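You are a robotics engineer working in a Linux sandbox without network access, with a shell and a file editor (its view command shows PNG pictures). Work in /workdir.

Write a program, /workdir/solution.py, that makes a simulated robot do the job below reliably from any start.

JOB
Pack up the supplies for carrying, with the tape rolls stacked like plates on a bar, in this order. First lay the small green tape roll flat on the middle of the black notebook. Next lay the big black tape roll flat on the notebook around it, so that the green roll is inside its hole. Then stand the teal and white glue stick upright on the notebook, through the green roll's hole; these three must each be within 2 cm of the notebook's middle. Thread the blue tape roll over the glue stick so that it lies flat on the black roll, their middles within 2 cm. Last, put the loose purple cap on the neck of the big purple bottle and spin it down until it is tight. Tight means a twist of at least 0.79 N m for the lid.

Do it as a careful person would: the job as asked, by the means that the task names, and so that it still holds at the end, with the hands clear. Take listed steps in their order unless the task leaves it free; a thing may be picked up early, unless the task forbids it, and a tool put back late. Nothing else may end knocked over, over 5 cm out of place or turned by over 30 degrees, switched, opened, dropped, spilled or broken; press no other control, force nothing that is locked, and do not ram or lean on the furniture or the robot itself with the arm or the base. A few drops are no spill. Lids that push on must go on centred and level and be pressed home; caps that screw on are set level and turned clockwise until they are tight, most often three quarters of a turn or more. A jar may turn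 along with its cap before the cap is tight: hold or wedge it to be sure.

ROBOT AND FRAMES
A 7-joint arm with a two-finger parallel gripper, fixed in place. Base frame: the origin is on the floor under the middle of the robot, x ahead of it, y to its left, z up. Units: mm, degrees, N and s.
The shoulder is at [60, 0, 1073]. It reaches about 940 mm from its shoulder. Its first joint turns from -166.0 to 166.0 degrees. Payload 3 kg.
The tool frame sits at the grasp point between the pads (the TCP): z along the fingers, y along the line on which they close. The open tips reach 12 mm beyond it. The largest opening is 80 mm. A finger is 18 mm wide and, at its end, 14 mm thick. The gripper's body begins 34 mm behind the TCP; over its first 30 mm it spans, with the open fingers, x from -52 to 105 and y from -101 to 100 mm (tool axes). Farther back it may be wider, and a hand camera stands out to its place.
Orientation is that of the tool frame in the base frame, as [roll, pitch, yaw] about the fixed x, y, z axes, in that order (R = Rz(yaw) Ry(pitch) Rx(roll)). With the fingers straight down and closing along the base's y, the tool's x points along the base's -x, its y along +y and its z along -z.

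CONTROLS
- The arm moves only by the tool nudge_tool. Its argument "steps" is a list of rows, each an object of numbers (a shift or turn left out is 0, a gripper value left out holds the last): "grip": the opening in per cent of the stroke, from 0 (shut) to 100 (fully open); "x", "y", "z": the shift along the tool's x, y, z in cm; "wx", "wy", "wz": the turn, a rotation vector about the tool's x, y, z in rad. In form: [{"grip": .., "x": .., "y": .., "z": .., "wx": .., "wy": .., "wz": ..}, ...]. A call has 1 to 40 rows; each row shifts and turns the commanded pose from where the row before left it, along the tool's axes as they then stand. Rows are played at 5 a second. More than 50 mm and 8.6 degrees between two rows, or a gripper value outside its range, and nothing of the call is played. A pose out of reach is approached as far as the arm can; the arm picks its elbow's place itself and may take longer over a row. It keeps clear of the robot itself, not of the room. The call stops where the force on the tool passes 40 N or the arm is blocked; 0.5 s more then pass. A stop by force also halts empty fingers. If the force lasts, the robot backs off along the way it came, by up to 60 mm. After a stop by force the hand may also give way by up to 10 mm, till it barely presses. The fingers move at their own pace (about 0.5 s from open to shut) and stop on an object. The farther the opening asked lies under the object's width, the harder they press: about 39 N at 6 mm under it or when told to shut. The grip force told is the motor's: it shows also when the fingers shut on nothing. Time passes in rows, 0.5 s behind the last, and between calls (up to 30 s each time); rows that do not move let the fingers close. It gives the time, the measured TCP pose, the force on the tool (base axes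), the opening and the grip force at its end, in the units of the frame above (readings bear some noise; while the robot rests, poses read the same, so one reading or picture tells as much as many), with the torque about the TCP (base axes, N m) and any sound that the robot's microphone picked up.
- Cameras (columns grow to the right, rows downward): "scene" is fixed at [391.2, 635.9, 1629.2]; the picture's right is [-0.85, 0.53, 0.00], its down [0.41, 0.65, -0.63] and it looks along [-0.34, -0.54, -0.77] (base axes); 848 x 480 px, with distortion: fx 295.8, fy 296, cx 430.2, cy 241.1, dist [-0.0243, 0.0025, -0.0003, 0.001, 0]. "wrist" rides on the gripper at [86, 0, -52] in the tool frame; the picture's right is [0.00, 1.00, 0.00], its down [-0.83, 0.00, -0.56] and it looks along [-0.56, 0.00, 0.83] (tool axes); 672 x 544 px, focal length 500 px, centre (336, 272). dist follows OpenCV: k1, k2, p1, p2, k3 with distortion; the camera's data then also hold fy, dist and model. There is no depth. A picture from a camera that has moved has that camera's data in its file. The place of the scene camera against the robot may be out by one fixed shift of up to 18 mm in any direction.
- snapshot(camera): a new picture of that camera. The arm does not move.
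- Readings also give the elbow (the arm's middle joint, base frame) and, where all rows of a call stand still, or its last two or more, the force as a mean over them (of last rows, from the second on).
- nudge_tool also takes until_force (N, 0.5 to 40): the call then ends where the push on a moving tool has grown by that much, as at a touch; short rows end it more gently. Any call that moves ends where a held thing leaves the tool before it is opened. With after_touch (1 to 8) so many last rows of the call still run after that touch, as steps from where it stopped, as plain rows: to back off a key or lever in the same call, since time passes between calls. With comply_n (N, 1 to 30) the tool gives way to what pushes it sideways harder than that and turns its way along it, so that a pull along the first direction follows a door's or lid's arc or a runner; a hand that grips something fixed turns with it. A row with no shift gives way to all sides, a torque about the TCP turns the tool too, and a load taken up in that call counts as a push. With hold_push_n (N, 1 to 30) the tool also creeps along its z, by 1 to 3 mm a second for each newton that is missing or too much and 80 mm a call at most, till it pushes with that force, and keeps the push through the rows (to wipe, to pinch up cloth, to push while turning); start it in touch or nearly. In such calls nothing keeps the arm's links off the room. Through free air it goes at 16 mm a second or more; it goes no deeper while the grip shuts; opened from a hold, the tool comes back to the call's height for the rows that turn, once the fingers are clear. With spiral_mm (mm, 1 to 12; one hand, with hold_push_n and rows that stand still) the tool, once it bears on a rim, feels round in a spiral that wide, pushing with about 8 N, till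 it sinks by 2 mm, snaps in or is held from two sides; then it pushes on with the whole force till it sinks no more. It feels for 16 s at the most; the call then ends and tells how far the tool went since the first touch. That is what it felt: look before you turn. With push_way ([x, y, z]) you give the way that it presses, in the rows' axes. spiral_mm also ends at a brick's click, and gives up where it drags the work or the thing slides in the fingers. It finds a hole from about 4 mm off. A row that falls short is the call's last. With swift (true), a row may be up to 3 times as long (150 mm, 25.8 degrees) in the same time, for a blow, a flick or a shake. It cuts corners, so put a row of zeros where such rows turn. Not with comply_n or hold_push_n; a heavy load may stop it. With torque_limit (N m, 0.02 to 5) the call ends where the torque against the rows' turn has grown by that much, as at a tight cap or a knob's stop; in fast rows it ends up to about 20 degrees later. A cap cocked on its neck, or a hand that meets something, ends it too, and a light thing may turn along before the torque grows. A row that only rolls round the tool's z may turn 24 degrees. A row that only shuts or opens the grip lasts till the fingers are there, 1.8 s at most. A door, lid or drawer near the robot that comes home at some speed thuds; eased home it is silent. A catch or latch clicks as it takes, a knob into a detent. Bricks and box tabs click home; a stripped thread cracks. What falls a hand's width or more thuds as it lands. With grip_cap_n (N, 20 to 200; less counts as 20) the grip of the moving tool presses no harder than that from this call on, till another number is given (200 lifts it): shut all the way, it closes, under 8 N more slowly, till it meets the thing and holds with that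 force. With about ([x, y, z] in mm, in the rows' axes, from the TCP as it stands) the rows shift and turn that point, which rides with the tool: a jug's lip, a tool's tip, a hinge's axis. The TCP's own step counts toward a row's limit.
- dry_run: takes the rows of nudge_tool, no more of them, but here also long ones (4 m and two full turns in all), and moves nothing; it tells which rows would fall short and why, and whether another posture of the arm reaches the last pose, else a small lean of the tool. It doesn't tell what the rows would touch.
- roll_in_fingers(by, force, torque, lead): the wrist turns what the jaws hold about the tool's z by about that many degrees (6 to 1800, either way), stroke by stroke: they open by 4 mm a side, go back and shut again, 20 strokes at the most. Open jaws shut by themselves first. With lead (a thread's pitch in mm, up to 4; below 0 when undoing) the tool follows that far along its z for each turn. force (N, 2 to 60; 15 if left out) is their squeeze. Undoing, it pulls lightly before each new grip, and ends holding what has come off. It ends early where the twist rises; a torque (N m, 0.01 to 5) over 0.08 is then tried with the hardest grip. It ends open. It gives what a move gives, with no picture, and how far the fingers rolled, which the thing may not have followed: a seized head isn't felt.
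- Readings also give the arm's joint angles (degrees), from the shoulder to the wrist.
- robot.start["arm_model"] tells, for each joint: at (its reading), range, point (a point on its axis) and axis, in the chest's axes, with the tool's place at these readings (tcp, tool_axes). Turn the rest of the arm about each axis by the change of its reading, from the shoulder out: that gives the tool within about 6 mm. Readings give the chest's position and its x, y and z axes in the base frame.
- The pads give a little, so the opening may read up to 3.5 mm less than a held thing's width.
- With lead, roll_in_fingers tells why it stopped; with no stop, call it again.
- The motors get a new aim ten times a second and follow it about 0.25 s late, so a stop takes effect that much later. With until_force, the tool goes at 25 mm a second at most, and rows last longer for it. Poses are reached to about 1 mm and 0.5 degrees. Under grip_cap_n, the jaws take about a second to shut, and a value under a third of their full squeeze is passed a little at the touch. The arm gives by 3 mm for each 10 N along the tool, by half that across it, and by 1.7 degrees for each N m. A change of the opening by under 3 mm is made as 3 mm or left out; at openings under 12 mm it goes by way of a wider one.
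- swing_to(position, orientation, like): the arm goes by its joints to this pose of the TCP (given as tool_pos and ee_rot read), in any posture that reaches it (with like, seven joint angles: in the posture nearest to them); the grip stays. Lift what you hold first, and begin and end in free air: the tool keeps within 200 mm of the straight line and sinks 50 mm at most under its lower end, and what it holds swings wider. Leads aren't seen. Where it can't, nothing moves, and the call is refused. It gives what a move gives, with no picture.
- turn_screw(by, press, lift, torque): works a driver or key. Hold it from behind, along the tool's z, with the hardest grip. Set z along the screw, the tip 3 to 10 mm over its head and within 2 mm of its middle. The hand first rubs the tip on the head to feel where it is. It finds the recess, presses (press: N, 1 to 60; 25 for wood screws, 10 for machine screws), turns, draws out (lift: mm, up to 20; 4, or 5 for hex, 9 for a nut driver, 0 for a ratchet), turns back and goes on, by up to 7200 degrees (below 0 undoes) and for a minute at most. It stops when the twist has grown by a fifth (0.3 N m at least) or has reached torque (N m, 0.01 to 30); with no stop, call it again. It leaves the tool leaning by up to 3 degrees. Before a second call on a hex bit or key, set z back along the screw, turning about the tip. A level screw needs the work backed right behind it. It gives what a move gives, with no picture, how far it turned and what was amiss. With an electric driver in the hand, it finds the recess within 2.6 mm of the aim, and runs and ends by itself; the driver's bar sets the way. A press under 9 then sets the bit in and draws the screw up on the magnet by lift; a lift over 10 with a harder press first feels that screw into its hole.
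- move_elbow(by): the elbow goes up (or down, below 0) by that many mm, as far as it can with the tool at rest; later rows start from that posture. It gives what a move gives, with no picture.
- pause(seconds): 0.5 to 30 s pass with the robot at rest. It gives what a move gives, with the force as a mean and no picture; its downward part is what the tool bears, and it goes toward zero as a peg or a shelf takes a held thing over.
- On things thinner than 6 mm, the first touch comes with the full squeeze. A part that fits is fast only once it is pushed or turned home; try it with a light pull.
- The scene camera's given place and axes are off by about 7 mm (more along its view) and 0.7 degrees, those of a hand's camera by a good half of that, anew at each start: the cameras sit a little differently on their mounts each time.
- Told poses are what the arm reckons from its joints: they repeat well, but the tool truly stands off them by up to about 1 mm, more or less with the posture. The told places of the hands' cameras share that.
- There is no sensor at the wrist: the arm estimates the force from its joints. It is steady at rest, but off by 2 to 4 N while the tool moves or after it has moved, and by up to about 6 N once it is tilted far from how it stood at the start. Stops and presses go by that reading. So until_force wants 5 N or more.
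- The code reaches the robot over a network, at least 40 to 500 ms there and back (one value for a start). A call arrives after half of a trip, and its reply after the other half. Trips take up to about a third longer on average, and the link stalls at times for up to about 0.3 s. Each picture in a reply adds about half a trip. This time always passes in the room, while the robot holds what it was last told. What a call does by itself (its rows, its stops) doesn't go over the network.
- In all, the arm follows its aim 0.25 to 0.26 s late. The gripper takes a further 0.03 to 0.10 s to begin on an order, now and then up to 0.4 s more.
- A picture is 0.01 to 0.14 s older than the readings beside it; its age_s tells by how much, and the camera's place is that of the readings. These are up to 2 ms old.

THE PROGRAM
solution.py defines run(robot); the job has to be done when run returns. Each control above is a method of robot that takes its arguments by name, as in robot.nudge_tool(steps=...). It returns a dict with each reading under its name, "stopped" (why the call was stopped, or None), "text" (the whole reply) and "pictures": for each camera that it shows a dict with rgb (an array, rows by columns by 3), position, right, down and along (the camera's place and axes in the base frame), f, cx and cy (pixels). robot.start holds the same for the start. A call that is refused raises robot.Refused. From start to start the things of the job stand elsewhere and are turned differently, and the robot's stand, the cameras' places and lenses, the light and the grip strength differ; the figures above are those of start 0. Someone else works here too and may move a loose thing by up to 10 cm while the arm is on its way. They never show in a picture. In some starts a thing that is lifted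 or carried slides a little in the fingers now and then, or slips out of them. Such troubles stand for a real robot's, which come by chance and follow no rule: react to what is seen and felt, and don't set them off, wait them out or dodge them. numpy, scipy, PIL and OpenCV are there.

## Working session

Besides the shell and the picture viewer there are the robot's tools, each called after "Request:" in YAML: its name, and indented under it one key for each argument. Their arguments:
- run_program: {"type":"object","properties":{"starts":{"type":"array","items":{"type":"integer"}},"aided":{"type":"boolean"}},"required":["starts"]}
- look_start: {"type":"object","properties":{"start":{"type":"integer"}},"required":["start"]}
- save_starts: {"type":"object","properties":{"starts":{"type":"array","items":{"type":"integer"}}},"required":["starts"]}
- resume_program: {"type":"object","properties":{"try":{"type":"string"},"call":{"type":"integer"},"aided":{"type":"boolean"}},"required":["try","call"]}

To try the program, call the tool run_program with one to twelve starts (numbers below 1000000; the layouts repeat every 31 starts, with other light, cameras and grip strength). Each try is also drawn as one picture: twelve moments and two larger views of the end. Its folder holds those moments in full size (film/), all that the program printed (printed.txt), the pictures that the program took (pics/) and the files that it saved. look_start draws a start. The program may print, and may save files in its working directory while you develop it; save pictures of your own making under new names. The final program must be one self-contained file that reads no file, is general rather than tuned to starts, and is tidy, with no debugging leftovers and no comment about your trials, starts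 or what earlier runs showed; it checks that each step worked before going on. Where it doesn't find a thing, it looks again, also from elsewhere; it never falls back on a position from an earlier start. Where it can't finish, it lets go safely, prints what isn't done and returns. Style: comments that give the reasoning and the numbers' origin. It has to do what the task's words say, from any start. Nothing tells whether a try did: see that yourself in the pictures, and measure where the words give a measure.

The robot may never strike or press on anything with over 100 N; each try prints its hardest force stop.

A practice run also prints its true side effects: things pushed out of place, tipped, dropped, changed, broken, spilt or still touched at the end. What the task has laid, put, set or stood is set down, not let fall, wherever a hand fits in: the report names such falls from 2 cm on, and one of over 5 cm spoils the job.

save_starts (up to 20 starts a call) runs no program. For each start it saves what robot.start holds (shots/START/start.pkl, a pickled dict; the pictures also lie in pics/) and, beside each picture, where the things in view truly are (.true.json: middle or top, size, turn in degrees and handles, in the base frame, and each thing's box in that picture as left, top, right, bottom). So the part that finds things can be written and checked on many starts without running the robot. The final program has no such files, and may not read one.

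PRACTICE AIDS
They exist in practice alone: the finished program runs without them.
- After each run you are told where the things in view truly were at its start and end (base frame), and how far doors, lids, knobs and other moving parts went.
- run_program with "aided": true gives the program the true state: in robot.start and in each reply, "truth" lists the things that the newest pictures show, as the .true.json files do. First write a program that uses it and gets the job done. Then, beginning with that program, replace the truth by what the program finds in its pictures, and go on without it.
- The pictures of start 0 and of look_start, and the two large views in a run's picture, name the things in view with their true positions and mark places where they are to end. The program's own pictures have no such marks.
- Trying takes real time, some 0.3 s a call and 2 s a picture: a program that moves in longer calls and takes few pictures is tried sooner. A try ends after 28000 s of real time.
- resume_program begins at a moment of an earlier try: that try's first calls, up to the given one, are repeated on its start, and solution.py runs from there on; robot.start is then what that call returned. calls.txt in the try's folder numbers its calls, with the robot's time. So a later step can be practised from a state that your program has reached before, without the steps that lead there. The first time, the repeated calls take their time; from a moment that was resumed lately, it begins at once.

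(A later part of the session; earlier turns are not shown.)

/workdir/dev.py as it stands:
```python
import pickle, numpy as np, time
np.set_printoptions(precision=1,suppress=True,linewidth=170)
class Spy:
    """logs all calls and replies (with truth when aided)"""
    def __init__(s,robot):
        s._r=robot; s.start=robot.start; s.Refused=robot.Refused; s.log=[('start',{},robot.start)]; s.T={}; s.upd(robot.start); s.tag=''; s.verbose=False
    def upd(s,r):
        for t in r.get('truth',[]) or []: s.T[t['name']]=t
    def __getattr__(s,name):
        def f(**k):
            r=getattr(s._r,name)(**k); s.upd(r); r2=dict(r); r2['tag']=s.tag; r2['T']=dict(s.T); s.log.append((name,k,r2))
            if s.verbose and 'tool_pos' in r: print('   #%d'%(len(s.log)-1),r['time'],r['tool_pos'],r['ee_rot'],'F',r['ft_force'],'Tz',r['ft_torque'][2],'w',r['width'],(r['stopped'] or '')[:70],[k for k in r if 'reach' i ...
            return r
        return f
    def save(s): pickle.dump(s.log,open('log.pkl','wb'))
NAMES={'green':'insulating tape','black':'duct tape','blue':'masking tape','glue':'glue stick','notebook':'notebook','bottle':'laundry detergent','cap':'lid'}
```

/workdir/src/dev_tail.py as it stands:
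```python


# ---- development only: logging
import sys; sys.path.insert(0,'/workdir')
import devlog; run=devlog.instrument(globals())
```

```bash
cd /workdir && cat src/p1_motion.py && cat build.sh
```

```text
import collections
import copy

import cv2
import numpy as np
from scipy import ndimage
from scipy.sparse.csgraph import dijkstra
from scipy.spatial import ConvexHull
from scipy.spatial.transform import Rotation

UP = np.array([0.0, 0.0, 1.0])
DOWN = np.diag([-1.0, 1.0, -1.0])       # tool axes with the fingers down and the camera facing ahead
SHOULDER = np.array([60.0, 0.0, 1073.0])
UPPER_ARM, FOREARM = 326.6, 392.8       # shoulder-elbow and elbow-wrist, from the arm model
WRIST_BACK, WRIST_ASIDE = 207.0, 88.0   # the wrist's centre lies so far behind and beside the TCP
REACH = UPPER_ARM + FOREARM - 14        # a fully stretched arm tracks and feels badly
SPIN_RANGE = (-100.0, 185.0)            # joint 7 allows -119 to 209; near its ends the elbow swings out
TIP = 12.0                              # the fingertips reach this far beyond the TCP
STROKE = 80.0
MARGIN = 15.0                           # mm kept from everything on the way


class Trouble(Exception):
    """A step did not work out; the caller looks again and retries, or gives up."""


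def turn(vector_deg):
    return Rotation.from_rotvec(np.asarray(vector_deg, float), degrees=True).as_matrix()


def unit(v):
    return v / np.maximum(np.linalg.norm(v, axis=-1, keepdims=True), 1e-9)


def heading(deg):
    return np.array([np.cos(np.radians(deg)), np.sin(np.radians(deg)), 0.0])


def azimuth(p):
    p = np.asarray(p, float)
    return np.degrees(np.arctan2(p[..., 1] - SHOULDER[1], p[..., 0] - SHOULDER[0]))


def wrap(deg, middle=0.0, period=360.0):
    return (deg - middle + period / 2) % period - period / 2 + middle


def flat_distance(a, b):
    return float(np.hypot(a[0] - b[0], a[1] - b[1]))


# A pose is [x, y, z, spin, roll, pitch]. Spin is the hand's yaw counted from the direction in which
# the arm reaches, so it is what joint 7 has to do, and straight lines between poses keep that joint in
# its range. Roll and pitch tilt the hand in its own yawed frame: while they stay, a held thing stays level.

def axes_of(q):
    q = np.asarray(q, float)
    yaw = (azimuth(q) + q[..., 3])[..., None] * UP
    tilt = np.stack([q[..., 4], q[..., 5], np.zeros_like(q[..., 4])], -1)
    return turn(yaw) @ turn(tilt) @ DOWN


def pose_of(p, axes):
    quaternion = Rotation.from_matrix(axes @ DOWN).as_quat()
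    yaw = np.degrees(2 * np.arctan2(quaternion[..., 2:3], quaternion[..., 3:]))
    tilt = Rotation.from_matrix(turn(-yaw * UP) @ axes @ DOWN).as_rotvec(degrees=True)
    return np.concatenate([p, wrap(yaw - azimuth(p)[..., None], np.mean(SPIN_RANGE)), tilt[..., :2]], -1)


def raised(q, dz):
    return q + np.array([0, 0, dz, 0, 0, 0.0])


def sample_path(corners, step, angle=6.0):
    """Poses along straight lines between the corners, at most `step` mm and `angle` degrees apart."""
    poses = [corners[0]]
    for a, b in zip(corners, corners[1:]):
        swing = abs(azimuth(b) - azimuth(a) + b[3] - a[3]) + np.linalg.norm(b[4:] - a[4:])
        count = max(1, int(np.ceil(max(np.linalg.norm(b[:3] - a[:3]) / step, swing / angle))))
        poses += [a + (b - a) * (i + 1) / count for i in range(count)]
    return np.array(poses)


def hand_balls(opening):
    """Balls (x, y, z, radius; tool axes) that cover the underside of the hand and its fingers."""
    body = [(x, y, -47, 13) for x in (-39, -19, 0, 20) for y in np.linspace(-88, 88, 10)]
    camera = [(x, y, -47, 13) for x in (45, 70, 93) for y in (-13, 13)]
    fingers = [(0, side * (opening / 2 + half), z, max(half, 10))
               for side in (-1, 1) for z, half in ((2, 7), (-20, 13))]
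    return np.array(body + camera + fingers, float)


def arm_balls(poses, axes):
    """Balls over wrist and forearm with the elbow up, and how far the wrist is from the shoulder."""
    along = axes[:, :, 2]
    flange = poses[:, :3] - WRIST_BACK * along
    out = unit((flange - SHOULDER) * [1, 1, 0])
    out = unit(out - along * np.sum(out * along, 1, keepdims=True))
    wrist = flange - WRIST_ASIDE * out
    span = np.linalg.norm(wrist - SHOULDER, axis=1, keepdims=True)
    line = (wrist - SHOULDER) / span
    run = (UPPER_ARM ** 2 - FOREARM ** 2 + span ** 2) / (2 * span)
    elbow = SHOULDER + run * line + np.sqrt(np.maximum(UPPER_ARM ** 2 - run ** 2, 0)) * unit(UP - line * line[:, 2:])
    back, left = unit(elbow - wrist), np.cross(out, along)
    # The forearm passes the wrist on its left side, and so stands out farther there.
    parts = [(flange + 125 * along, 52), (flange + 70 * along, 58), (flange, 60), (wrist, 62),
             (wrist + 70 * left, 62), (wrist + 80 * left + 75 * back, 45), (wrist + 60 * left + 150 * back, 50),
             (wrist + 230 * back, 65), (wrist + 310 * back, 70)]
    balls = np.stack([np.column_stack([centre, np.full(len(poses), radius)]) for centre, radius in parts], 1)
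    return balls, span[:, 0]


def clearance(poses, tool_balls, posts):
    """For each pose, the least gap between arm, hand and load and the obstacles; it shrinks near the arm's limits too.

    Obstacles are upright posts (x, y, radius, top) that stand on the counter."""
    poses = np.atleast_2d(poses)
    axes = axes_of(poses)
    arm, span = arm_balls(poses, axes)
    centres = poses[:, None, :3] + np.einsum('nij,kj->nki', axes, tool_balls[:, :3])
    centres = np.concatenate([centres, arm[:, :, :3]], 1)
    radii = np.concatenate([tool_balls[:, 3], arm[0, :, 3]])
    gap = np.full(len(poses), 100.0)
    posts = posts[posts[:, 3] > (centres[:, :, 2] - radii).min() - 60]
    if len(posts):
        aside = np.hypot(centres[:, :, None, 0] - posts[:, 0], centres[:, :, None, 1] - posts[:, 1]) - posts[:, 2]
        above = centres[:, :, None, 2] - posts[:, 3]
        apart = np.hypot(np.maximum(aside, 0), np.maximum(above, 0)) + np.minimum(np.maximum(aside, above), 0)
        gap = np.minimum(gap, (apart - radii[:, None]).min((1, 2)))
    room = np.hypot(poses[:, 0] - SHOULDER[0], poses[:, 1] - SHOULDER[1]) - 270   # nearer, the arm folds up
    return np.minimum(gap, MARGIN + 3 * np.minimum(REACH - span, room))


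def plan(start, goal, tool_balls, posts, toll):
    """The corners of a short and low way between two poses; `toll` prices each mm by where it lies.

    Random poses near the straight way make a road map, whose edges are checked only as they are needed."""
    dice = np.random.default_rng(0)
    for count, spread in ((120, 1.0), (300, 2.0)):
        nodes = start + np.clip(dice.uniform(-0.4, 1.4, (count, 1)), 0, 1) * (goal - start)
        nodes += spread * dice.uniform(0, 1, (count, 1)) * dice.normal(size=(count, 6)) * [110, 110, 0, 70, 0, 8]
        nodes[:, 2] += spread * 220 * dice.uniform(0, 1, count) ** 2
        nodes[:, 3] = np.clip(nodes[:, 3], *SPIN_RANGE)
        nodes = np.vstack([nodes] + [raised(end, dz) for end in (start, goal) for dz in (25, 60, 110, 170, 240)])
        nodes = np.vstack([start, goal, nodes[clearance(nodes, tool_balls, posts) >= MARGIN]])
        # An end that lies close to something may be left or reached, but never by coming closer still.
        needed = np.minimum(clearance(nodes, tool_balls, posts), MARGIN) - 1
        price = toll(nodes)
        lengths = np.linalg.norm((nodes[:, None] - nodes) * [1, 1, 1, 1.5, 3, 3], axis=2)
        costs = lengths * (price[:, None] + price) / 2 + 30
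        checked = set()
        for _ in range(600):
            before = dijkstra(costs, indices=0, return_predecessors=True)[1]
            if before[1] < 0:
                break
            way = [1]
            while way[0] != 0:
                way.insert(0, before[way[0]])
            for i, j in set(zip(way, way[1:])) - checked:
                checked.add((i, j))
                gaps = clearance(sample_path([nodes[i], nodes[j]], 15, 8), tool_balls, posts)
                if gaps.min() < min(needed[i], needed[j]):
                    costs[i, j] = costs[j, i] = np.inf
            if np.isfinite(costs[way[:-1], way[1:]]).all():
                return nodes[way[1:]]
    raise Trouble('there is no free way for the arm')


class Arm:
    """The robot's controls, with the commanded pose kept track of: every call's rows start from that."""

    def __init__(self, robot):
        self.robot = robot
        self.reading = robot.start
        self.aim = self.measured()

    def measured(self):
        axes = Rotation.from_euler('xyz', self.reading['ee_rot'], degrees=True).as_matrix()
        return pose_of(np.array(self.reading['tool_pos'], float), axes)

    @property
    def width(self):
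        return self.reading['width']

    def play(self, rows, **options):
        """Plays rows; tells whether they all ran, unstopped and within reach."""
        self.reading = self.robot.nudge_tool(steps=rows, **options)
        return not self.reading['stopped'] and not any(key.startswith('out of reach') for key in self.reading)

    def move(self, *corners, step=40.0, **options):
        """Goes through the given poses; tells whether it got there."""
        poses = sample_path([self.aim, *corners], step)
        axes = axes_of(poses)
        shifts = np.einsum('nji,nj->ni', axes[:-1], np.diff(poses[:, :3], axis=0)) / 10
        turns = Rotation.from_matrix(axes[:-1].transpose(0, 2, 1) @ axes[1:]).as_rotvec()
        rows = [dict(zip(('x', 'y', 'z', 'wx', 'wy', 'wz'), map(float, [*s, *t]))) for s, t in zip(shifts, turns)]
        for first in range(0, len(rows), 40):
            if not self.play(rows[first:first + 40], **options):
                self.aim = self.measured()
                return False
        self.aim = poses[-1]
        return True

    def grip(self, opening):
        self.play([{'grip': 100 * min(opening, STROKE) / STROKE}])

    def swing(self, pose):
        """Goes by the joints, into the posture with the elbow straight up; for free air only."""
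        angles = Rotation.from_matrix(axes_of(pose)).as_euler('xyz', degrees=True)
        like = [float(azimuth(pose)), -10, 0, 95, 0, 90, float(-pose[3])]
        self.reading = self.robot.swing_to(position=pose[:3].tolist(), orientation=angles.tolist(), like=like)
        self.aim = self.measured()

    def raise_elbow(self):
        """The elbow lags sideways in wide moves, whereas the planning counts on it being up."""
        if abs(np.cross(heading(azimuth(self.aim)), np.array(self.reading['elbow']) - SHOULDER)[2]) > 45:
            self.reading = self.robot.move_elbow(by=120)
#!/bin/bash
# build.sh [dev]
cd /workdir; cat src/p[0-9]_*.py > solution.py; [ "$1" = dev ] && cat src/dev_tail.py >> solution.py; python3 -m pyflakes solution.py 2>/dev/null; python3 -c "import runpy; runpy.run_path('solution.py')"; wc -l solution.py
```

```bash
cd /workdir && cat src/p4_job.py
```

```text
# How each thing is taken, in mm: the TCP's distance from its axis and depth under its top, the opening on the way
# down, the width to be expected, and the opening to let go. The big rolls are wider than the hand opens, so they are
# taken by the wall. Depths are as great as the counter, the green roll inside the black one, and the glue stick
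# under the palm allow.
Grip = collections.namedtuple('Grip', 'aside depth opening width release')
GRIPS = {'green': Grip(0, 4, 80, 61, 76), 'black': Grip(47.7, 12, 42, 19, 33), 'glue': Grip(0, 25, 60, 24, 40),
         'blue': Grip(47, 5, 40, 17, 24), 'cap': Grip(0, 18, 80, 57, 80)}
STACK = ('green', 'black', 'glue', 'blue')
GUIDES = {'green': 'notebook', 'black': 'green', 'glue': 'green', 'blue': 'glue', 'cap': 'mouth'}   # what each is centred on
HOVER = {'green': 45, 'black': 50, 'glue': 72, 'blue': 72, 'cap': 54}   # 20 mm or more over what it has to pass
WORDS = {'green': 'the green tape roll', 'black': 'the black tape roll', 'glue': 'the glue stick', 'cap': 'the cap',
         'blue': 'the blue tape roll', 'notebook': 'the notebook', 'mouth': 'the bottle'}
PALM = 34.0          # the gripper's body begins this far behind the TCP
TOUCH = 6.0          # N; the force estimate is off by up to 4 N on the move
STIFFNESS = 3.3      # N per mm along the tool


def as_pose(place):
    return pose_of(place[..., :3, 3], place[..., :3, :3])


def poses_round(place, in_hand):
    """All poses of the hand that put a round thing, held as `in_hand`, at the place."""
    poses = as_pose(place @ place_of(np.zeros(3), turn(np.outer(range(0, 360, 12), UP))) @ np.linalg.inv(in_hand))
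    return poses[(poses[:, 3] >= SPIN_RANGE[0]) & (poses[:, 3] <= SPIN_RANGE[1])]


def loaded_balls(name, in_hand):
    """Balls over the closed hand and both rims of what it holds."""
    shape = SHAPES[name]
    rims = np.vstack([circle(12) * (shape.radius - 9) + end * (shape.height / 2 - 9) * UP for end in (-1, 1)])
    return np.vstack([hand_balls(GRIPS[name].width), np.column_stack([apply(in_hand, rims), np.full(len(rims), 10)])])


class Handler:
    """Looks for, takes, carries and sets down the things on the counter."""

    def __init__(self, robot):
        self.robot, self.arm = robot, Arm(robot)
        self.mount_error = np.zeros(3)
        self.bench = None
        self.view = None      # the latest picture
        self.held = None      # the name of the thing in the hand,
        self.in_hand = None   # its place in the tool frame,
        self.home = None      # and the place that it was taken from
        self.stale = set()    # things that may no longer be where they were last seen

    # Moving

    def go(self, *corners, **options):
        if not self.arm.move(*corners, **options):
            raise Trouble(self.arm.reading['stopped'] or 'a pose was out of reach')

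    def balls(self):
        return loaded_balls(self.held, self.in_hand) if self.held else hand_balls(self.arm.width)

    def travel(self, goal):
        def toll(poses):
            """A load may slip, so it is kept low and over the counter."""
            height = np.maximum(poses[:, 2] - self.bench.level - 90, 0)
            return 1 + bool(self.held) * (height / 200 + 5 * (self.bench.overhang(poses) > -20))

        self.go(*plan(self.arm.aim, goal, self.balls(), self.bench.posts([self.held]), toll), step=30)
        self.arm.raise_elbow()

    def feel_down(self, pose, beyond):
        """Lowers the hand to a touch, at most `beyond` mm under the pose; gives how far above the pose that came."""
        if self.arm.move(raised(pose, -beyond), step=4, until_force=TOUCH):
            return None
        return self.arm.aim[2] - pose[2]

    def gaps(self, poses, balls, skip, rise):
        """The clearance of poses that are entered from `rise` mm straight above. Only fingers and load may come down to the counter."""
        posts = self.bench.posts(skip, floor=False)
        gaps = [clearance(raised(poses, dz), balls, posts) for dz in np.linspace(0, rise, 4)]
        return np.min(gaps + [clearance(poses, hand_balls(0)[:-4], self.bench.posts(skip)[:1]) + 10], 0)

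    def easiest(self, poses, gaps):
        """The index of the pose with most room, least tilt and least turning of the wrist."""
        if gaps.max() < -5:   # the posts are some 5 mm fatter than the things that they cover
            raise Trouble('there is no room for the hand')
        tilts = np.abs(poses[:, 4:]) @ [1, 0.4] + 0.2 * np.maximum(poses[:, 5], 0)   # a low camera sees little
        turning = np.abs(poses[:, 3] - self.arm.aim[3]) + np.abs(poses[:, 3] - 20)
        return int(np.argmax(2 * np.minimum(gaps, 10) + np.minimum(gaps, 25) - tilts - 0.02 * turning))

    # Looking

    def picture(self):
        return self.robot.snapshot(camera='wrist')['pictures']['wrist']

    def look(self):
        self.view = View(self.picture(), self.mount_error, finger_corners(self.arm.width))
        if self.held:
            self.check_load()
            self.view = self.view.without([corners_of(self.held, self.view.tool @ self.in_hand, 4)])
        return self.view

    def check_load(self):
        """Makes sure that the load is still there, and follows it if it has slid down or tipped in the fingers."""
        if abs(self.arm.width - GRIPS[self.held].width) > 5:
            raise Trouble(WORDS[self.held] + ' is not properly in the hand')
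        shape, tool = SHAPES.get('held ' + self.held, SHAPES[self.held]), self.view.tool
        place = tool @ self.in_hand
        match = outline_match(self.view, shape, place[None], 2.5, 0.25)[0][0]
        level_axes = turn((azimuth(self.arm.aim) + self.arm.aim[3]) * UP)
        for spread in ([0, 0, 9, 0, 0, 0], [2, 0.5, 8, 6 * bool(GRIPS[self.held].aside), 6, 0]):
            other, fit = refine([self.view], shape, place, spread, (7, 4, 2.5), 0.25, level_axes, tool[:3, 3], 0.01)
            if fit > match + 0.15:   # little of the load is in sight, so only a clearly better fit counts
                place, match = other, fit
        self.in_hand = np.linalg.inv(tool) @ place

    def sweep(self, rings):
        """Pictures from high over the counter, along arcs (radius, bearings) round the robot."""
        pictures = []
        for radius, bearings in rings:
            for bearing in sorted(bearings, reverse=bool(azimuth(self.arm.aim) > np.mean(bearings))):
                # Some 300 mm over the shoulder, the hand is well above the bottle and sees half a metre of counter.
                self.arm.swing(np.array([*(SHOULDER + radius * heading(bearing))[:2], 1500 - 0.31 * radius, 0, 0, 2]))
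                pictures.append(self.picture())
        return pictures

    def views_of(self, pictures):
        return [View(picture, self.mount_error, finger_corners(self.arm.width)) for picture in pictures]

    def survey(self):
        self.arm.grip(STROKE)
        near = self.sweep([(390, range(-55, 96, 25))])
        far = self.sweep([(550, range(-40, 81, 30))])
        self.mount_error = calibrate(near + far, self.arm.width)[0]
        views = self.views_of(near + far)
        bench = Bench(views)
        for rings in ((), [(330, range(-117, 140, 25)), (480, range(-105, 130, 25))]):
            views += self.views_of(self.sweep(rings))
            missing = [WORDS[name] for name in WORDS if not bench.find_afar(name, views)]
            if not missing:
                bench.map_clutter(views)
                self.bench = bench
                return
        raise Trouble('not found: ' + ', '.join(missing))

    def overlook(self, name, spin):
        """Looks at the surroundings of a thing from 330 mm away, with an empty hand."""
        target = self.bench.places[name][:3, 3]
        poses = np.array([[*target, spin, 0, pitch] for pitch in range(-30, 31, 10)], float)
        poses = pose_of(target - axes_of(poses) @ apply(MOUNT, np.array([[0, 0, 330.0]]))[0], axes_of(poses))
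        gaps = clearance(poses, self.balls(), self.bench.posts())
        if gaps.max() < MARGIN:
            return False
        self.travel(poses[self.easiest(poses, gaps)])
        return self.bench.find_near(name, self.look())

    def hunt(self, name):
        """Finds a thing again: from several sides round where it was, then all over the counter."""
        self.stale.add(name)
        if not any(self.overlook(name, spin) for spin in (0, 90, 170, -80)):
            self.travel(np.array([*(SHOULDER + 390 * heading(azimuth(self.arm.aim)))[:2], 1380, 0, 0, 0]))
            if not self.bench.find_afar(name, self.views_of(self.sweep([(360, range(-67, 110, 25)), (550, range(-55, 96, 30))]))):
                raise Trouble('not found: ' + WORDS[name])
        self.stale.discard(name)

    def viewpoint(self, name, pose):
        """A free pose near the given one from which the named thing is in sight past the load."""
        shifts = np.array([(x, y, z) for x in (40, 0, -40, -80) for y in range(-120, 121, 30) for z in (0, 40, 80, 130)])
        poses = pose_of(pose[:3] + shifts @ turn((azimuth(pose) + pose[3]) * UP).T, np.tile(axes_of(pose), (len(shifts), 1, 1)))
        places = self.view.tool @ np.linalg.inv(tool_place(poses)) @ self.bench.places[name]
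        shares = outline_match(self.view, SHAPES[name], places, 10)[1]
        gaps = clearance(poses, self.balls(), self.bench.posts([self.held]))
        scores = (100 * np.minimum(shares, 0.6 if name == 'notebook' else 0.9) - np.abs(shifts) @ [0.08, 0.08, 0.15]
                  + 10 * np.minimum(gaps - MARGIN, 0) - np.maximum(self.bench.overhang(poses), 0))
        return poses[np.argmax(scores)]

    # Taking and setting down

    def goal(self, name):
        """Where the thing is to end. A cap's rim comes to rest 3.5 mm under the mouth."""
        guide = self.bench.places[GUIDES[name]][:3, 3]
        foot = guide[2] - 3.5 if name == 'cap' else self.bench.level + SUPPORTS[3 if name == 'blue' else 1]
        return place_of([*guide[:2], foot + SHAPES[name].height / 2])

    def placings(self, name, in_hand, home=None):
        """The poses that put the thing at its goal, or else at `home`, with their clearances."""
        skip = (name,) if home is not None else (name, 'mouth') if name == 'cap' else STACK[:STACK.index(name) + 1]
        # The blue roll goes down 9 mm off centre, which leaves the finger in its hole room beside the glue stick.
        aside = 9 * np.sign(np.linalg.inv(in_hand)[1, 3]) * (name == 'blue' and home is None)
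        poses = poses_round(self.goal(name) if home is None else home, in_hand @ place_of([0, -aside, 0]))
        return poses, self.gaps(poses, loaded_balls(name, in_hand), skip, HOVER[name])

    def placing(self, home=None):
        poses, gaps = self.placings(self.held, self.in_hand, home)
        return poses[self.easiest(poses, gaps)]

    def choose_grasp(self, name, rise):
        """The pose from which to take a thing. The hand keeps its pitch, so that must suit the goal as well."""
        grip, poses, gaps = GRIPS[name], [], []
        for pitch in range(-28, 29, 4):
            for aside in {grip.aside, -grip.aside}:
                in_hand = np.linalg.inv(place_of([0, aside, SHAPES[name].height / 2 - grip.depth], turn([0, pitch, 0]) @ DOWN))
                poses.append(poses_round(self.bench.places[name], in_hand))
                here = self.gaps(poses[-1], hand_balls(grip.opening), (name,), rise)
                gaps.append(np.minimum(here, self.placings(name, in_hand)[1].max()))
        poses = np.vstack(poses)
        return poses[self.easiest(poses, np.concatenate(gaps))]

    def approach(self, name):
        """Brings the open fingers just over a thing; gives the grasp, or None if the thing is not where it was."""
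        grip, place = GRIPS[name], self.bench.places[name]
        low = grip.depth + TIP + 15
        # The way there ends with the tips above the small things, wherever those may stand by now.
        high = max(low + 30, self.bench.level + 125 - (place[2, 3] + SHAPES[name].height / 2 - grip.depth))
        grasp = self.choose_grasp(name, high)
        relative = np.linalg.inv(place) @ tool_place(grasp)
        self.arm.grip(grip.opening)
        self.travel(raised(grasp, high))
        for height in (high, low):
            self.go(raised(grasp, height), step=25)
            seen = self.bench.find_near(name, self.look())
            now = self.bench.places[name]
            if not seen or np.linalg.norm(now[:3, 3] - place[:3, 3]) > 20 or abs(tilt_of(now) - tilt_of(place)) > 10:
                self.go(raised(grasp, high))
                if not seen:
                    self.hunt(name)
                return None
            grasp = as_pose(now @ relative)
        self.go(raised(grasp, low))
        return grasp

    def take(self, name):
        """Grips a thing and lifts it clear of where it stood."""
        for _ in range(4):
            grasp = self.approach(name)
            if grasp is not None:
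                break
        else:
            raise Trouble(WORDS[name] + ' is never where it was just seen')
        self.stale.add(name)
        self.go(grasp, step=5, until_force=8)
        self.arm.grip(0)
        place = self.bench.places[name]
        if abs(self.arm.width - GRIPS[name].width) > 5:
            raise Trouble('the fingers missed ' + WORDS[name])
        self.held, self.in_hand = name, np.linalg.inv(tool_place(self.arm.measured())) @ place
        self.home = place_of([*place[:2, 3], place[2, 3]])
        gripped = self.in_hand
        self.go(raised(grasp, 30), step=10)
        self.look()
        if np.linalg.norm((self.in_hand - gripped)[:3, 3]) > 0.4 * (GRIPS[name].depth + TIP):
            raise Trouble(WORDS[name] + ' slid in the fingers')
        if place[2, 3] > self.bench.resting_level(name) + 7:   # out of the stack, it must clear the rest first
            self.go(raised(grasp, HOVER[name]), step=10)

    def let_go(self):
        """Opens the fingers round the thing just set down and draws them out upward."""
        name, self.held = self.held, None
        self.bench.places[name] = tool_place(self.arm.aim) @ self.in_hand
        self.arm.grip(GRIPS[name].release)
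        self.go(raised(self.arm.aim, GRIPS[name].depth + TIP + 15), step=10)

    def bring(self):
        """Carries the load until it hovers over its goal, seen afresh; gives the pose that sets it down."""
        name, guide = self.held, GUIDES[self.held]
        for extra in (0, 60, 120):
            before = self.bench.places[guide]
            self.travel(self.viewpoint(guide, raised(self.placing(), HOVER[name] + extra)))
            if self.bench.find_near(guide, self.look()) and flat_distance(before[:3, 3], self.bench.places[guide][:3, 3]) < 20:
                break
        else:
            self.stale.add(guide)
            raise Trouble(WORDS[guide] + ' is not where it was')
        before = self.bench.places[guide]
        self.travel(raised(self.placing(), HOVER[name]))
        self.look()
        # Where the load does not hide it, the guide is measured once more from here.
        if self.bench.share_in_sight(guide, self.view) > 0.5 and not (
                self.bench.find_near(guide, self.view) and flat_distance(before[:3, 3], self.bench.places[guide][:3, 3]) < 20):
            self.stale.add(guide)
            raise Trouble(WORDS[guide] + ' is not where it was')
        pose = self.placing()
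        self.go(raised(pose, HOVER[name]))
        return pose

    def put_back(self):
        """Sets the load down where it was taken from."""
        pose = self.placing(self.home)
        if flat_distance(pose, self.arm.aim) > 10:
            self.travel(raised(pose, HOVER[self.held]))
        self.go(np.array([*pose[:2], self.arm.aim[2], *pose[3:]]))
        self.feel_down(pose, 15)
        self.let_go()
```

```bash
cd /workdir && cat src/p5_run.py && cat devlog.py && cat src/dev_tail.py
```

```text
class Job(Handler):
    """The steps of the job, each checked before the next."""

    def __init__(self, robot):
        super().__init__(robot)
        self.capped = self.tight = False

    def in_place(self, name):
        """Flat, at its height and near the middle, a thing can only be round or inside the others as it should.

        The job allows 20 mm; the green roll gets less, since the others are centred on it."""
        place, middle = self.bench.places[name], self.bench.places['black' if name == 'blue' else 'notebook']
        return (tilt_of(place) < 6 and abs(place[2, 3] - self.goal(name)[2, 3]) < 7
                and flat_distance(place[:3, 3], middle[:3, 3]) < (12 if name == 'green' else 18))

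    def set_down(self, name):
        """Takes a thing to its goal, and lets go only once it is felt to stand at the right height."""
        self.take(name)
        for _ in range(3):
            pose = self.bring()
            if name in STACK and not all(map(self.in_place, STACK[:STACK.index(name)])):
                raise Trouble('the stack has been disturbed')
            height = self.feel_down(pose, 15)
            if self.arm.width < 5:
                break
            if height is not None and height < 8:
                return self.let_go()
            self.go(raised(pose, HOVER[name]), step=10)
        raise Trouble(WORDS[name] + ' does not go down to its place')

    def stack(self, name):
        self.set_down(name)
        self.go(raised(self.arm.aim, 45))
        if not self.bench.find_near(name, self.look()):
            self.hunt(name)
        self.stale.discard(name)
        if not self.in_place(name):
            raise Trouble(WORDS[name] + ' did not come to lie in its place')

    # The cap

    def cap_pose(self, height, spins):
        """The least leaning pose on the bottle's axis, `height` mm over the mouth, from which the hand can turn to these spins."""
        point = self.bench.places['mouth'][:3, 3] + height * UP
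        for lean in range(0, 33, 2):
            poses = np.array([[*point, spin, 0, -lean] for spin in spins], float)
            if clearance(poses, hand_balls(STROKE)[:-4], self.bench.posts(('cap', 'mouth'))).min() >= MARGIN:
                return np.array([*point, 0, 0, -lean])
        raise Trouble('the bottle is out of reach')

    def press(self, force):
        """Moves the commanded pose up or down until the hand bears on the cap with this force."""
        for _ in range(6):
            missing = force - self.arm.reading['ft_force'][2]
            if abs(missing) < 1:
                break
            self.arm.move(raised(self.arm.aim, -np.clip(0.9 * missing / STIFFNESS, -12, 5)), step=2)

    def spin_to(self, spin, **options):
        return self.arm.move(np.array([*self.arm.aim[:3], spin, *self.arm.aim[4:]]), **options)

    def grip_cap(self, above, spin):
        """Takes the cap with the palm on its top: the palm carries the push and leaves the pads' friction for the twist."""
        self.arm.grip(STROKE)
        self.go(np.array([*above[:3], *self.arm.aim[3:]]), step=10)
        self.go(np.array([*above[:3], spin, *above[4:]]))
        height = self.feel_down(self.arm.aim, 30)
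        self.arm.grip(0)
        if height is None or abs(self.arm.width - GRIPS['cap'].width) > 3:
            self.capped = False
            self.stale |= {'cap', 'mouth'}
            raise Trouble('the cap is not on the bottle')

    def screw_down(self):
        """Turns the cap clockwise, stroke by stroke, till it is tight.

        The one hand cannot hold the bottle too, so it presses the bottle onto the counter, which then holds about
        0.014 N m for each newton of push and of its own 17 N."""
        top = SHAPES['cap'].height - 3.5
        self.travel(self.cap_pose(top + TIP + 20, [0]))
        above = self.cap_pose(top - PALM + 16, (-28, 28))
        span = 28 if above[5] else 45   # a leaning hand sweeps its wrist round, and soon runs out of reach
        self.go(above, step=10)
        for _ in range(int(400 / span)):   # two full turns and more
            self.grip_cap(above, span)
            self.press(20)
            # Free running takes 0.1 N m, and the bottle holds 0.5 N m under this push.
            if not self.spin_to(-span, torque_limit=0.35) and self.tighten(above):
                self.tight = True
                break
        self.arm.grip(STROKE)
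        self.go(above, self.cap_pose(top + TIP + 20, [0]), step=10)
        if not self.tight:
            raise Trouble('the cap does not get tight')

    def tighten(self, above):
        """Tightens a cap that has reached its seat; tells whether the twist is there."""
        self.grip_cap(above, 6)
        force = 34.0   # calls stop at 40 N, and the estimate runs up to 4 N high on the move
        self.press(force)
        idle = self.arm.reading['ft_torque'][2]
        self.spin_to(-18)
        if self.arm.reading['ft_torque'][2] - idle < 0.5:
            return False
        # The bottle now slides at about 0.75 N m. Rocked to and fro, gently back and sharply clockwise,
        # its inertia adds some 0.15 N m at each sharp turn, and the cap keeps what it gains.
        axis = np.radians(axes_of(self.arm.aim).T @ UP)
        rows = [dict(zip(('wx', 'wy', 'wz'), map(float, angle * axis))) for angle in (13, 25.5, -25.5, -13)]
        rounds = 0
        for _ in range(8):
            self.press(force)
            if self.arm.play(rows * 10, swift=True):
                rounds += 1
            else:
                force -= 1
                self.arm.aim = self.arm.measured()
                self.spin_to(-18)
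            if rounds == 4:
                break
        self.press(0)
        self.spin_to(-2)   # unpressed, the bottle follows back to how it stood
        return rounds == 4

    # The whole

    def work(self):
        if self.bench is None:
            self.survey()
        for name in sorted(self.stale):
            self.hunt(name)
        for name in STACK:
            if not self.in_place(name):
                self.stack(name)
        if not self.capped:
            self.set_down('cap')
            self.stale.discard('cap')
            self.capped = True
        if not self.tight:
            self.screw_down()

    def recover(self):
        """Frees the hand after a trouble: a load is put back, and the fingers leave upward."""
        if self.held and self.arm.width > 5:
            try:
                return self.put_back()
            except Trouble:
                if self.held and self.arm.width > 5:
                    self.feel_down(self.arm.aim, 300)
                    return self.let_go()
        if self.held:   # it has dropped, so the search begins under the hand
            below = (tool_place(self.arm.aim) @ self.in_hand)[:2, 3]
            self.bench.places[self.held], self.held = place_of([*below, self.bench.resting_level(self.held)]), None
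        else:
            self.arm.grip(self.arm.width + 10)
        self.arm.move(raised(self.arm.aim, 70), step=15)

    def undone(self):
        steps = [f'{WORDS[name]} is not in its place' for name in STACK
                 if self.bench is None or name in self.stale or not self.in_place(name)]
        return steps + ['the cap is not screwed on tight'] * (not self.tight)


def run(robot):
    job = Job(robot)
    for _ in range(12):
        try:
            job.work()
            break
        except Trouble as trouble:
            print('Trouble:', trouble)
        try:
            job.recover()
        except Trouble as trouble:
            print('Trouble:', trouble)
    print('Not done: ' + '; '.join(job.undone()) if job.undone() else 'Done.')
import numpy as np, pickle, functools, time, traceback
from dev import Spy, NAMES
np.set_printoptions(precision=1,suppress=True,linewidth=170)
def instrument(G):
    run0=G['run']; S={}
    def L(*a): print('%4d %6.1f'%(len(S['spy'].log)-1,S['job'].arm.reading['time']),*a,file=S['f'],flush=True)
    def truth(k):
        t=S['spy'].T.get(NAMES['bottle' if k=='mouth' else k])
        if not t: return None
        c=np.array(t['centre'],float)
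        if k=='mouth': c[2]+=111.5
        return c,t['tilt']
    def wrap(cls,name,after=None,before=None):
        if not hasattr(cls,name): return
        f=getattr(cls,name)
        def g(self,*a,**k):
            if before: before(self,*a,**k)
            try: r=f(self,*a,**k)
            except G['Trouble'] as e:
                if not getattr(e,'told',0): e.told=1; L('TROUBLE in',name,str(e)[:110])
                raise
            if after: after(self,r,*a,**k)
            return r
        setattr(cls,name,g)
    B,H,J=G['Bench'],G['Handler'],G['Job']
    def found(b,r,name,view):
        p=b.places.get(name); t=truth(name)
        m=G['outline_match'](b.unhidden(view,name,p[:3,3]),G['SHAPES'][name],p[None],1.5,.4) if r and not isinstance(view,list) else [[0],[0]]
        L('  see',name,r,*([p[:3,3],'tilt %.0f m %.2f sh %.2f lvl %.1f'%(G['tilt_of'](p),m[0][0],m[1][0],b.level)] if r else []),*(['err',p[:3,3]-t[0],'ttilt',t[1]] if t and r else [t] if t else []))
    wrap(B,'find_near',found); wrap(B,'find_afar',found)
    def load(h,r):
        p=h.view.tool@h.in_hand; t=truth(h.held); L('  load',h.held,h.in_hand[:3,3],'tilt %.0f w %.1f'%(G['tilt_of'](p),h.arm.width),*(['err',p[:3,3]-t[0],'ttilt',t[1]] if t else []))
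    wrap(H,'check_load',load)
    def elbow(h): return 'elbow %.0f'%np.cross(G['heading'](G['azimuth'](h.arm.aim)),np.array(h.arm.reading['elbow'])-G['SHOULDER'])[2]
    wrap(H,'travel',lambda h,r,g:L('travel',g,elbow(h)))
    wrap(H,'sweep',lambda h,r,g:L('sweep',len(r),elbow(h),h.arm.reading['joint angles']))
    wrap(H,'survey',lambda h,r:L('survey',h.mount_error,h.bench.level))
    def ez(h,r,p,g): S['gap']=g[r]
    wrap(H,'easiest',ez)
    wrap(H,'choose_grasp',lambda h,r,n,*a:L('grasp',n,r,'gap %.0f'%S['gap']))
    wrap(H,'bring',lambda h,r:L('place',h.held,r,'gap %.0f'%S['gap']))
    wrap(H,'feel_down',lambda h,r,*a,**k:L('touch',r if r is None else round(r,1),'z %.1f'%h.arm.aim[2],h.arm.reading['ft_force']))
    for n in ('take','hunt','put_back','let_go','stand_up'): wrap(H,n,before=lambda h,*a,n=n:(L(n.upper(),*[x for x in a if isinstance(x,str)]),setattr(S['spy'],'tag',n+' '+' '.join(x for x in a if isinstance(x,str)))))
    for n in ('recover','screw_down','tighten','work','stack','set_down'): wrap(J,n,before=lambda h,*a,n=n:L(n.upper()) if n in('recover','screw_down','tighten') else 0)
    def cap(h,r,*a,**k):
        R=h.arm.reading; T=S['spy'].T; d=T.get(NAMES['bottle']); l=T.get('lid')
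        L('  ',sys._getframe(1).f_locals.get('name',''),a[-1:] if a and np.isscalar(a[-1]) else '',r if r is not None else '',h.arm.measured(),'F',R['ft_force'],'Tz',R['ft_torque'][2],'w',R['width'],(R['stopped'] or '')[:50],*(['B',d['centre'],d['yaw'],d['tilt'],'lid',l['centre'],l['tilt'],'rel',(d['yaw']-l['yaw'])%360] if d and l else []))
    import sys
    for n in ('grip_cap','press','spin_to'): wrap(J,n,cap)
    wrap(J,'__init__',lambda j,r,*a:S.update(job=j))
    def run(robot):
        S['spy']=Spy(robot); S['f']=open('trace.txt','w')
        try: run0(S['spy'])
        finally: S['spy'].save()
    return run


# ---- development only: logging
import sys; sys.path.insert(0,'/workdir')
import devlog; run=devlog.instrument(globals())
```

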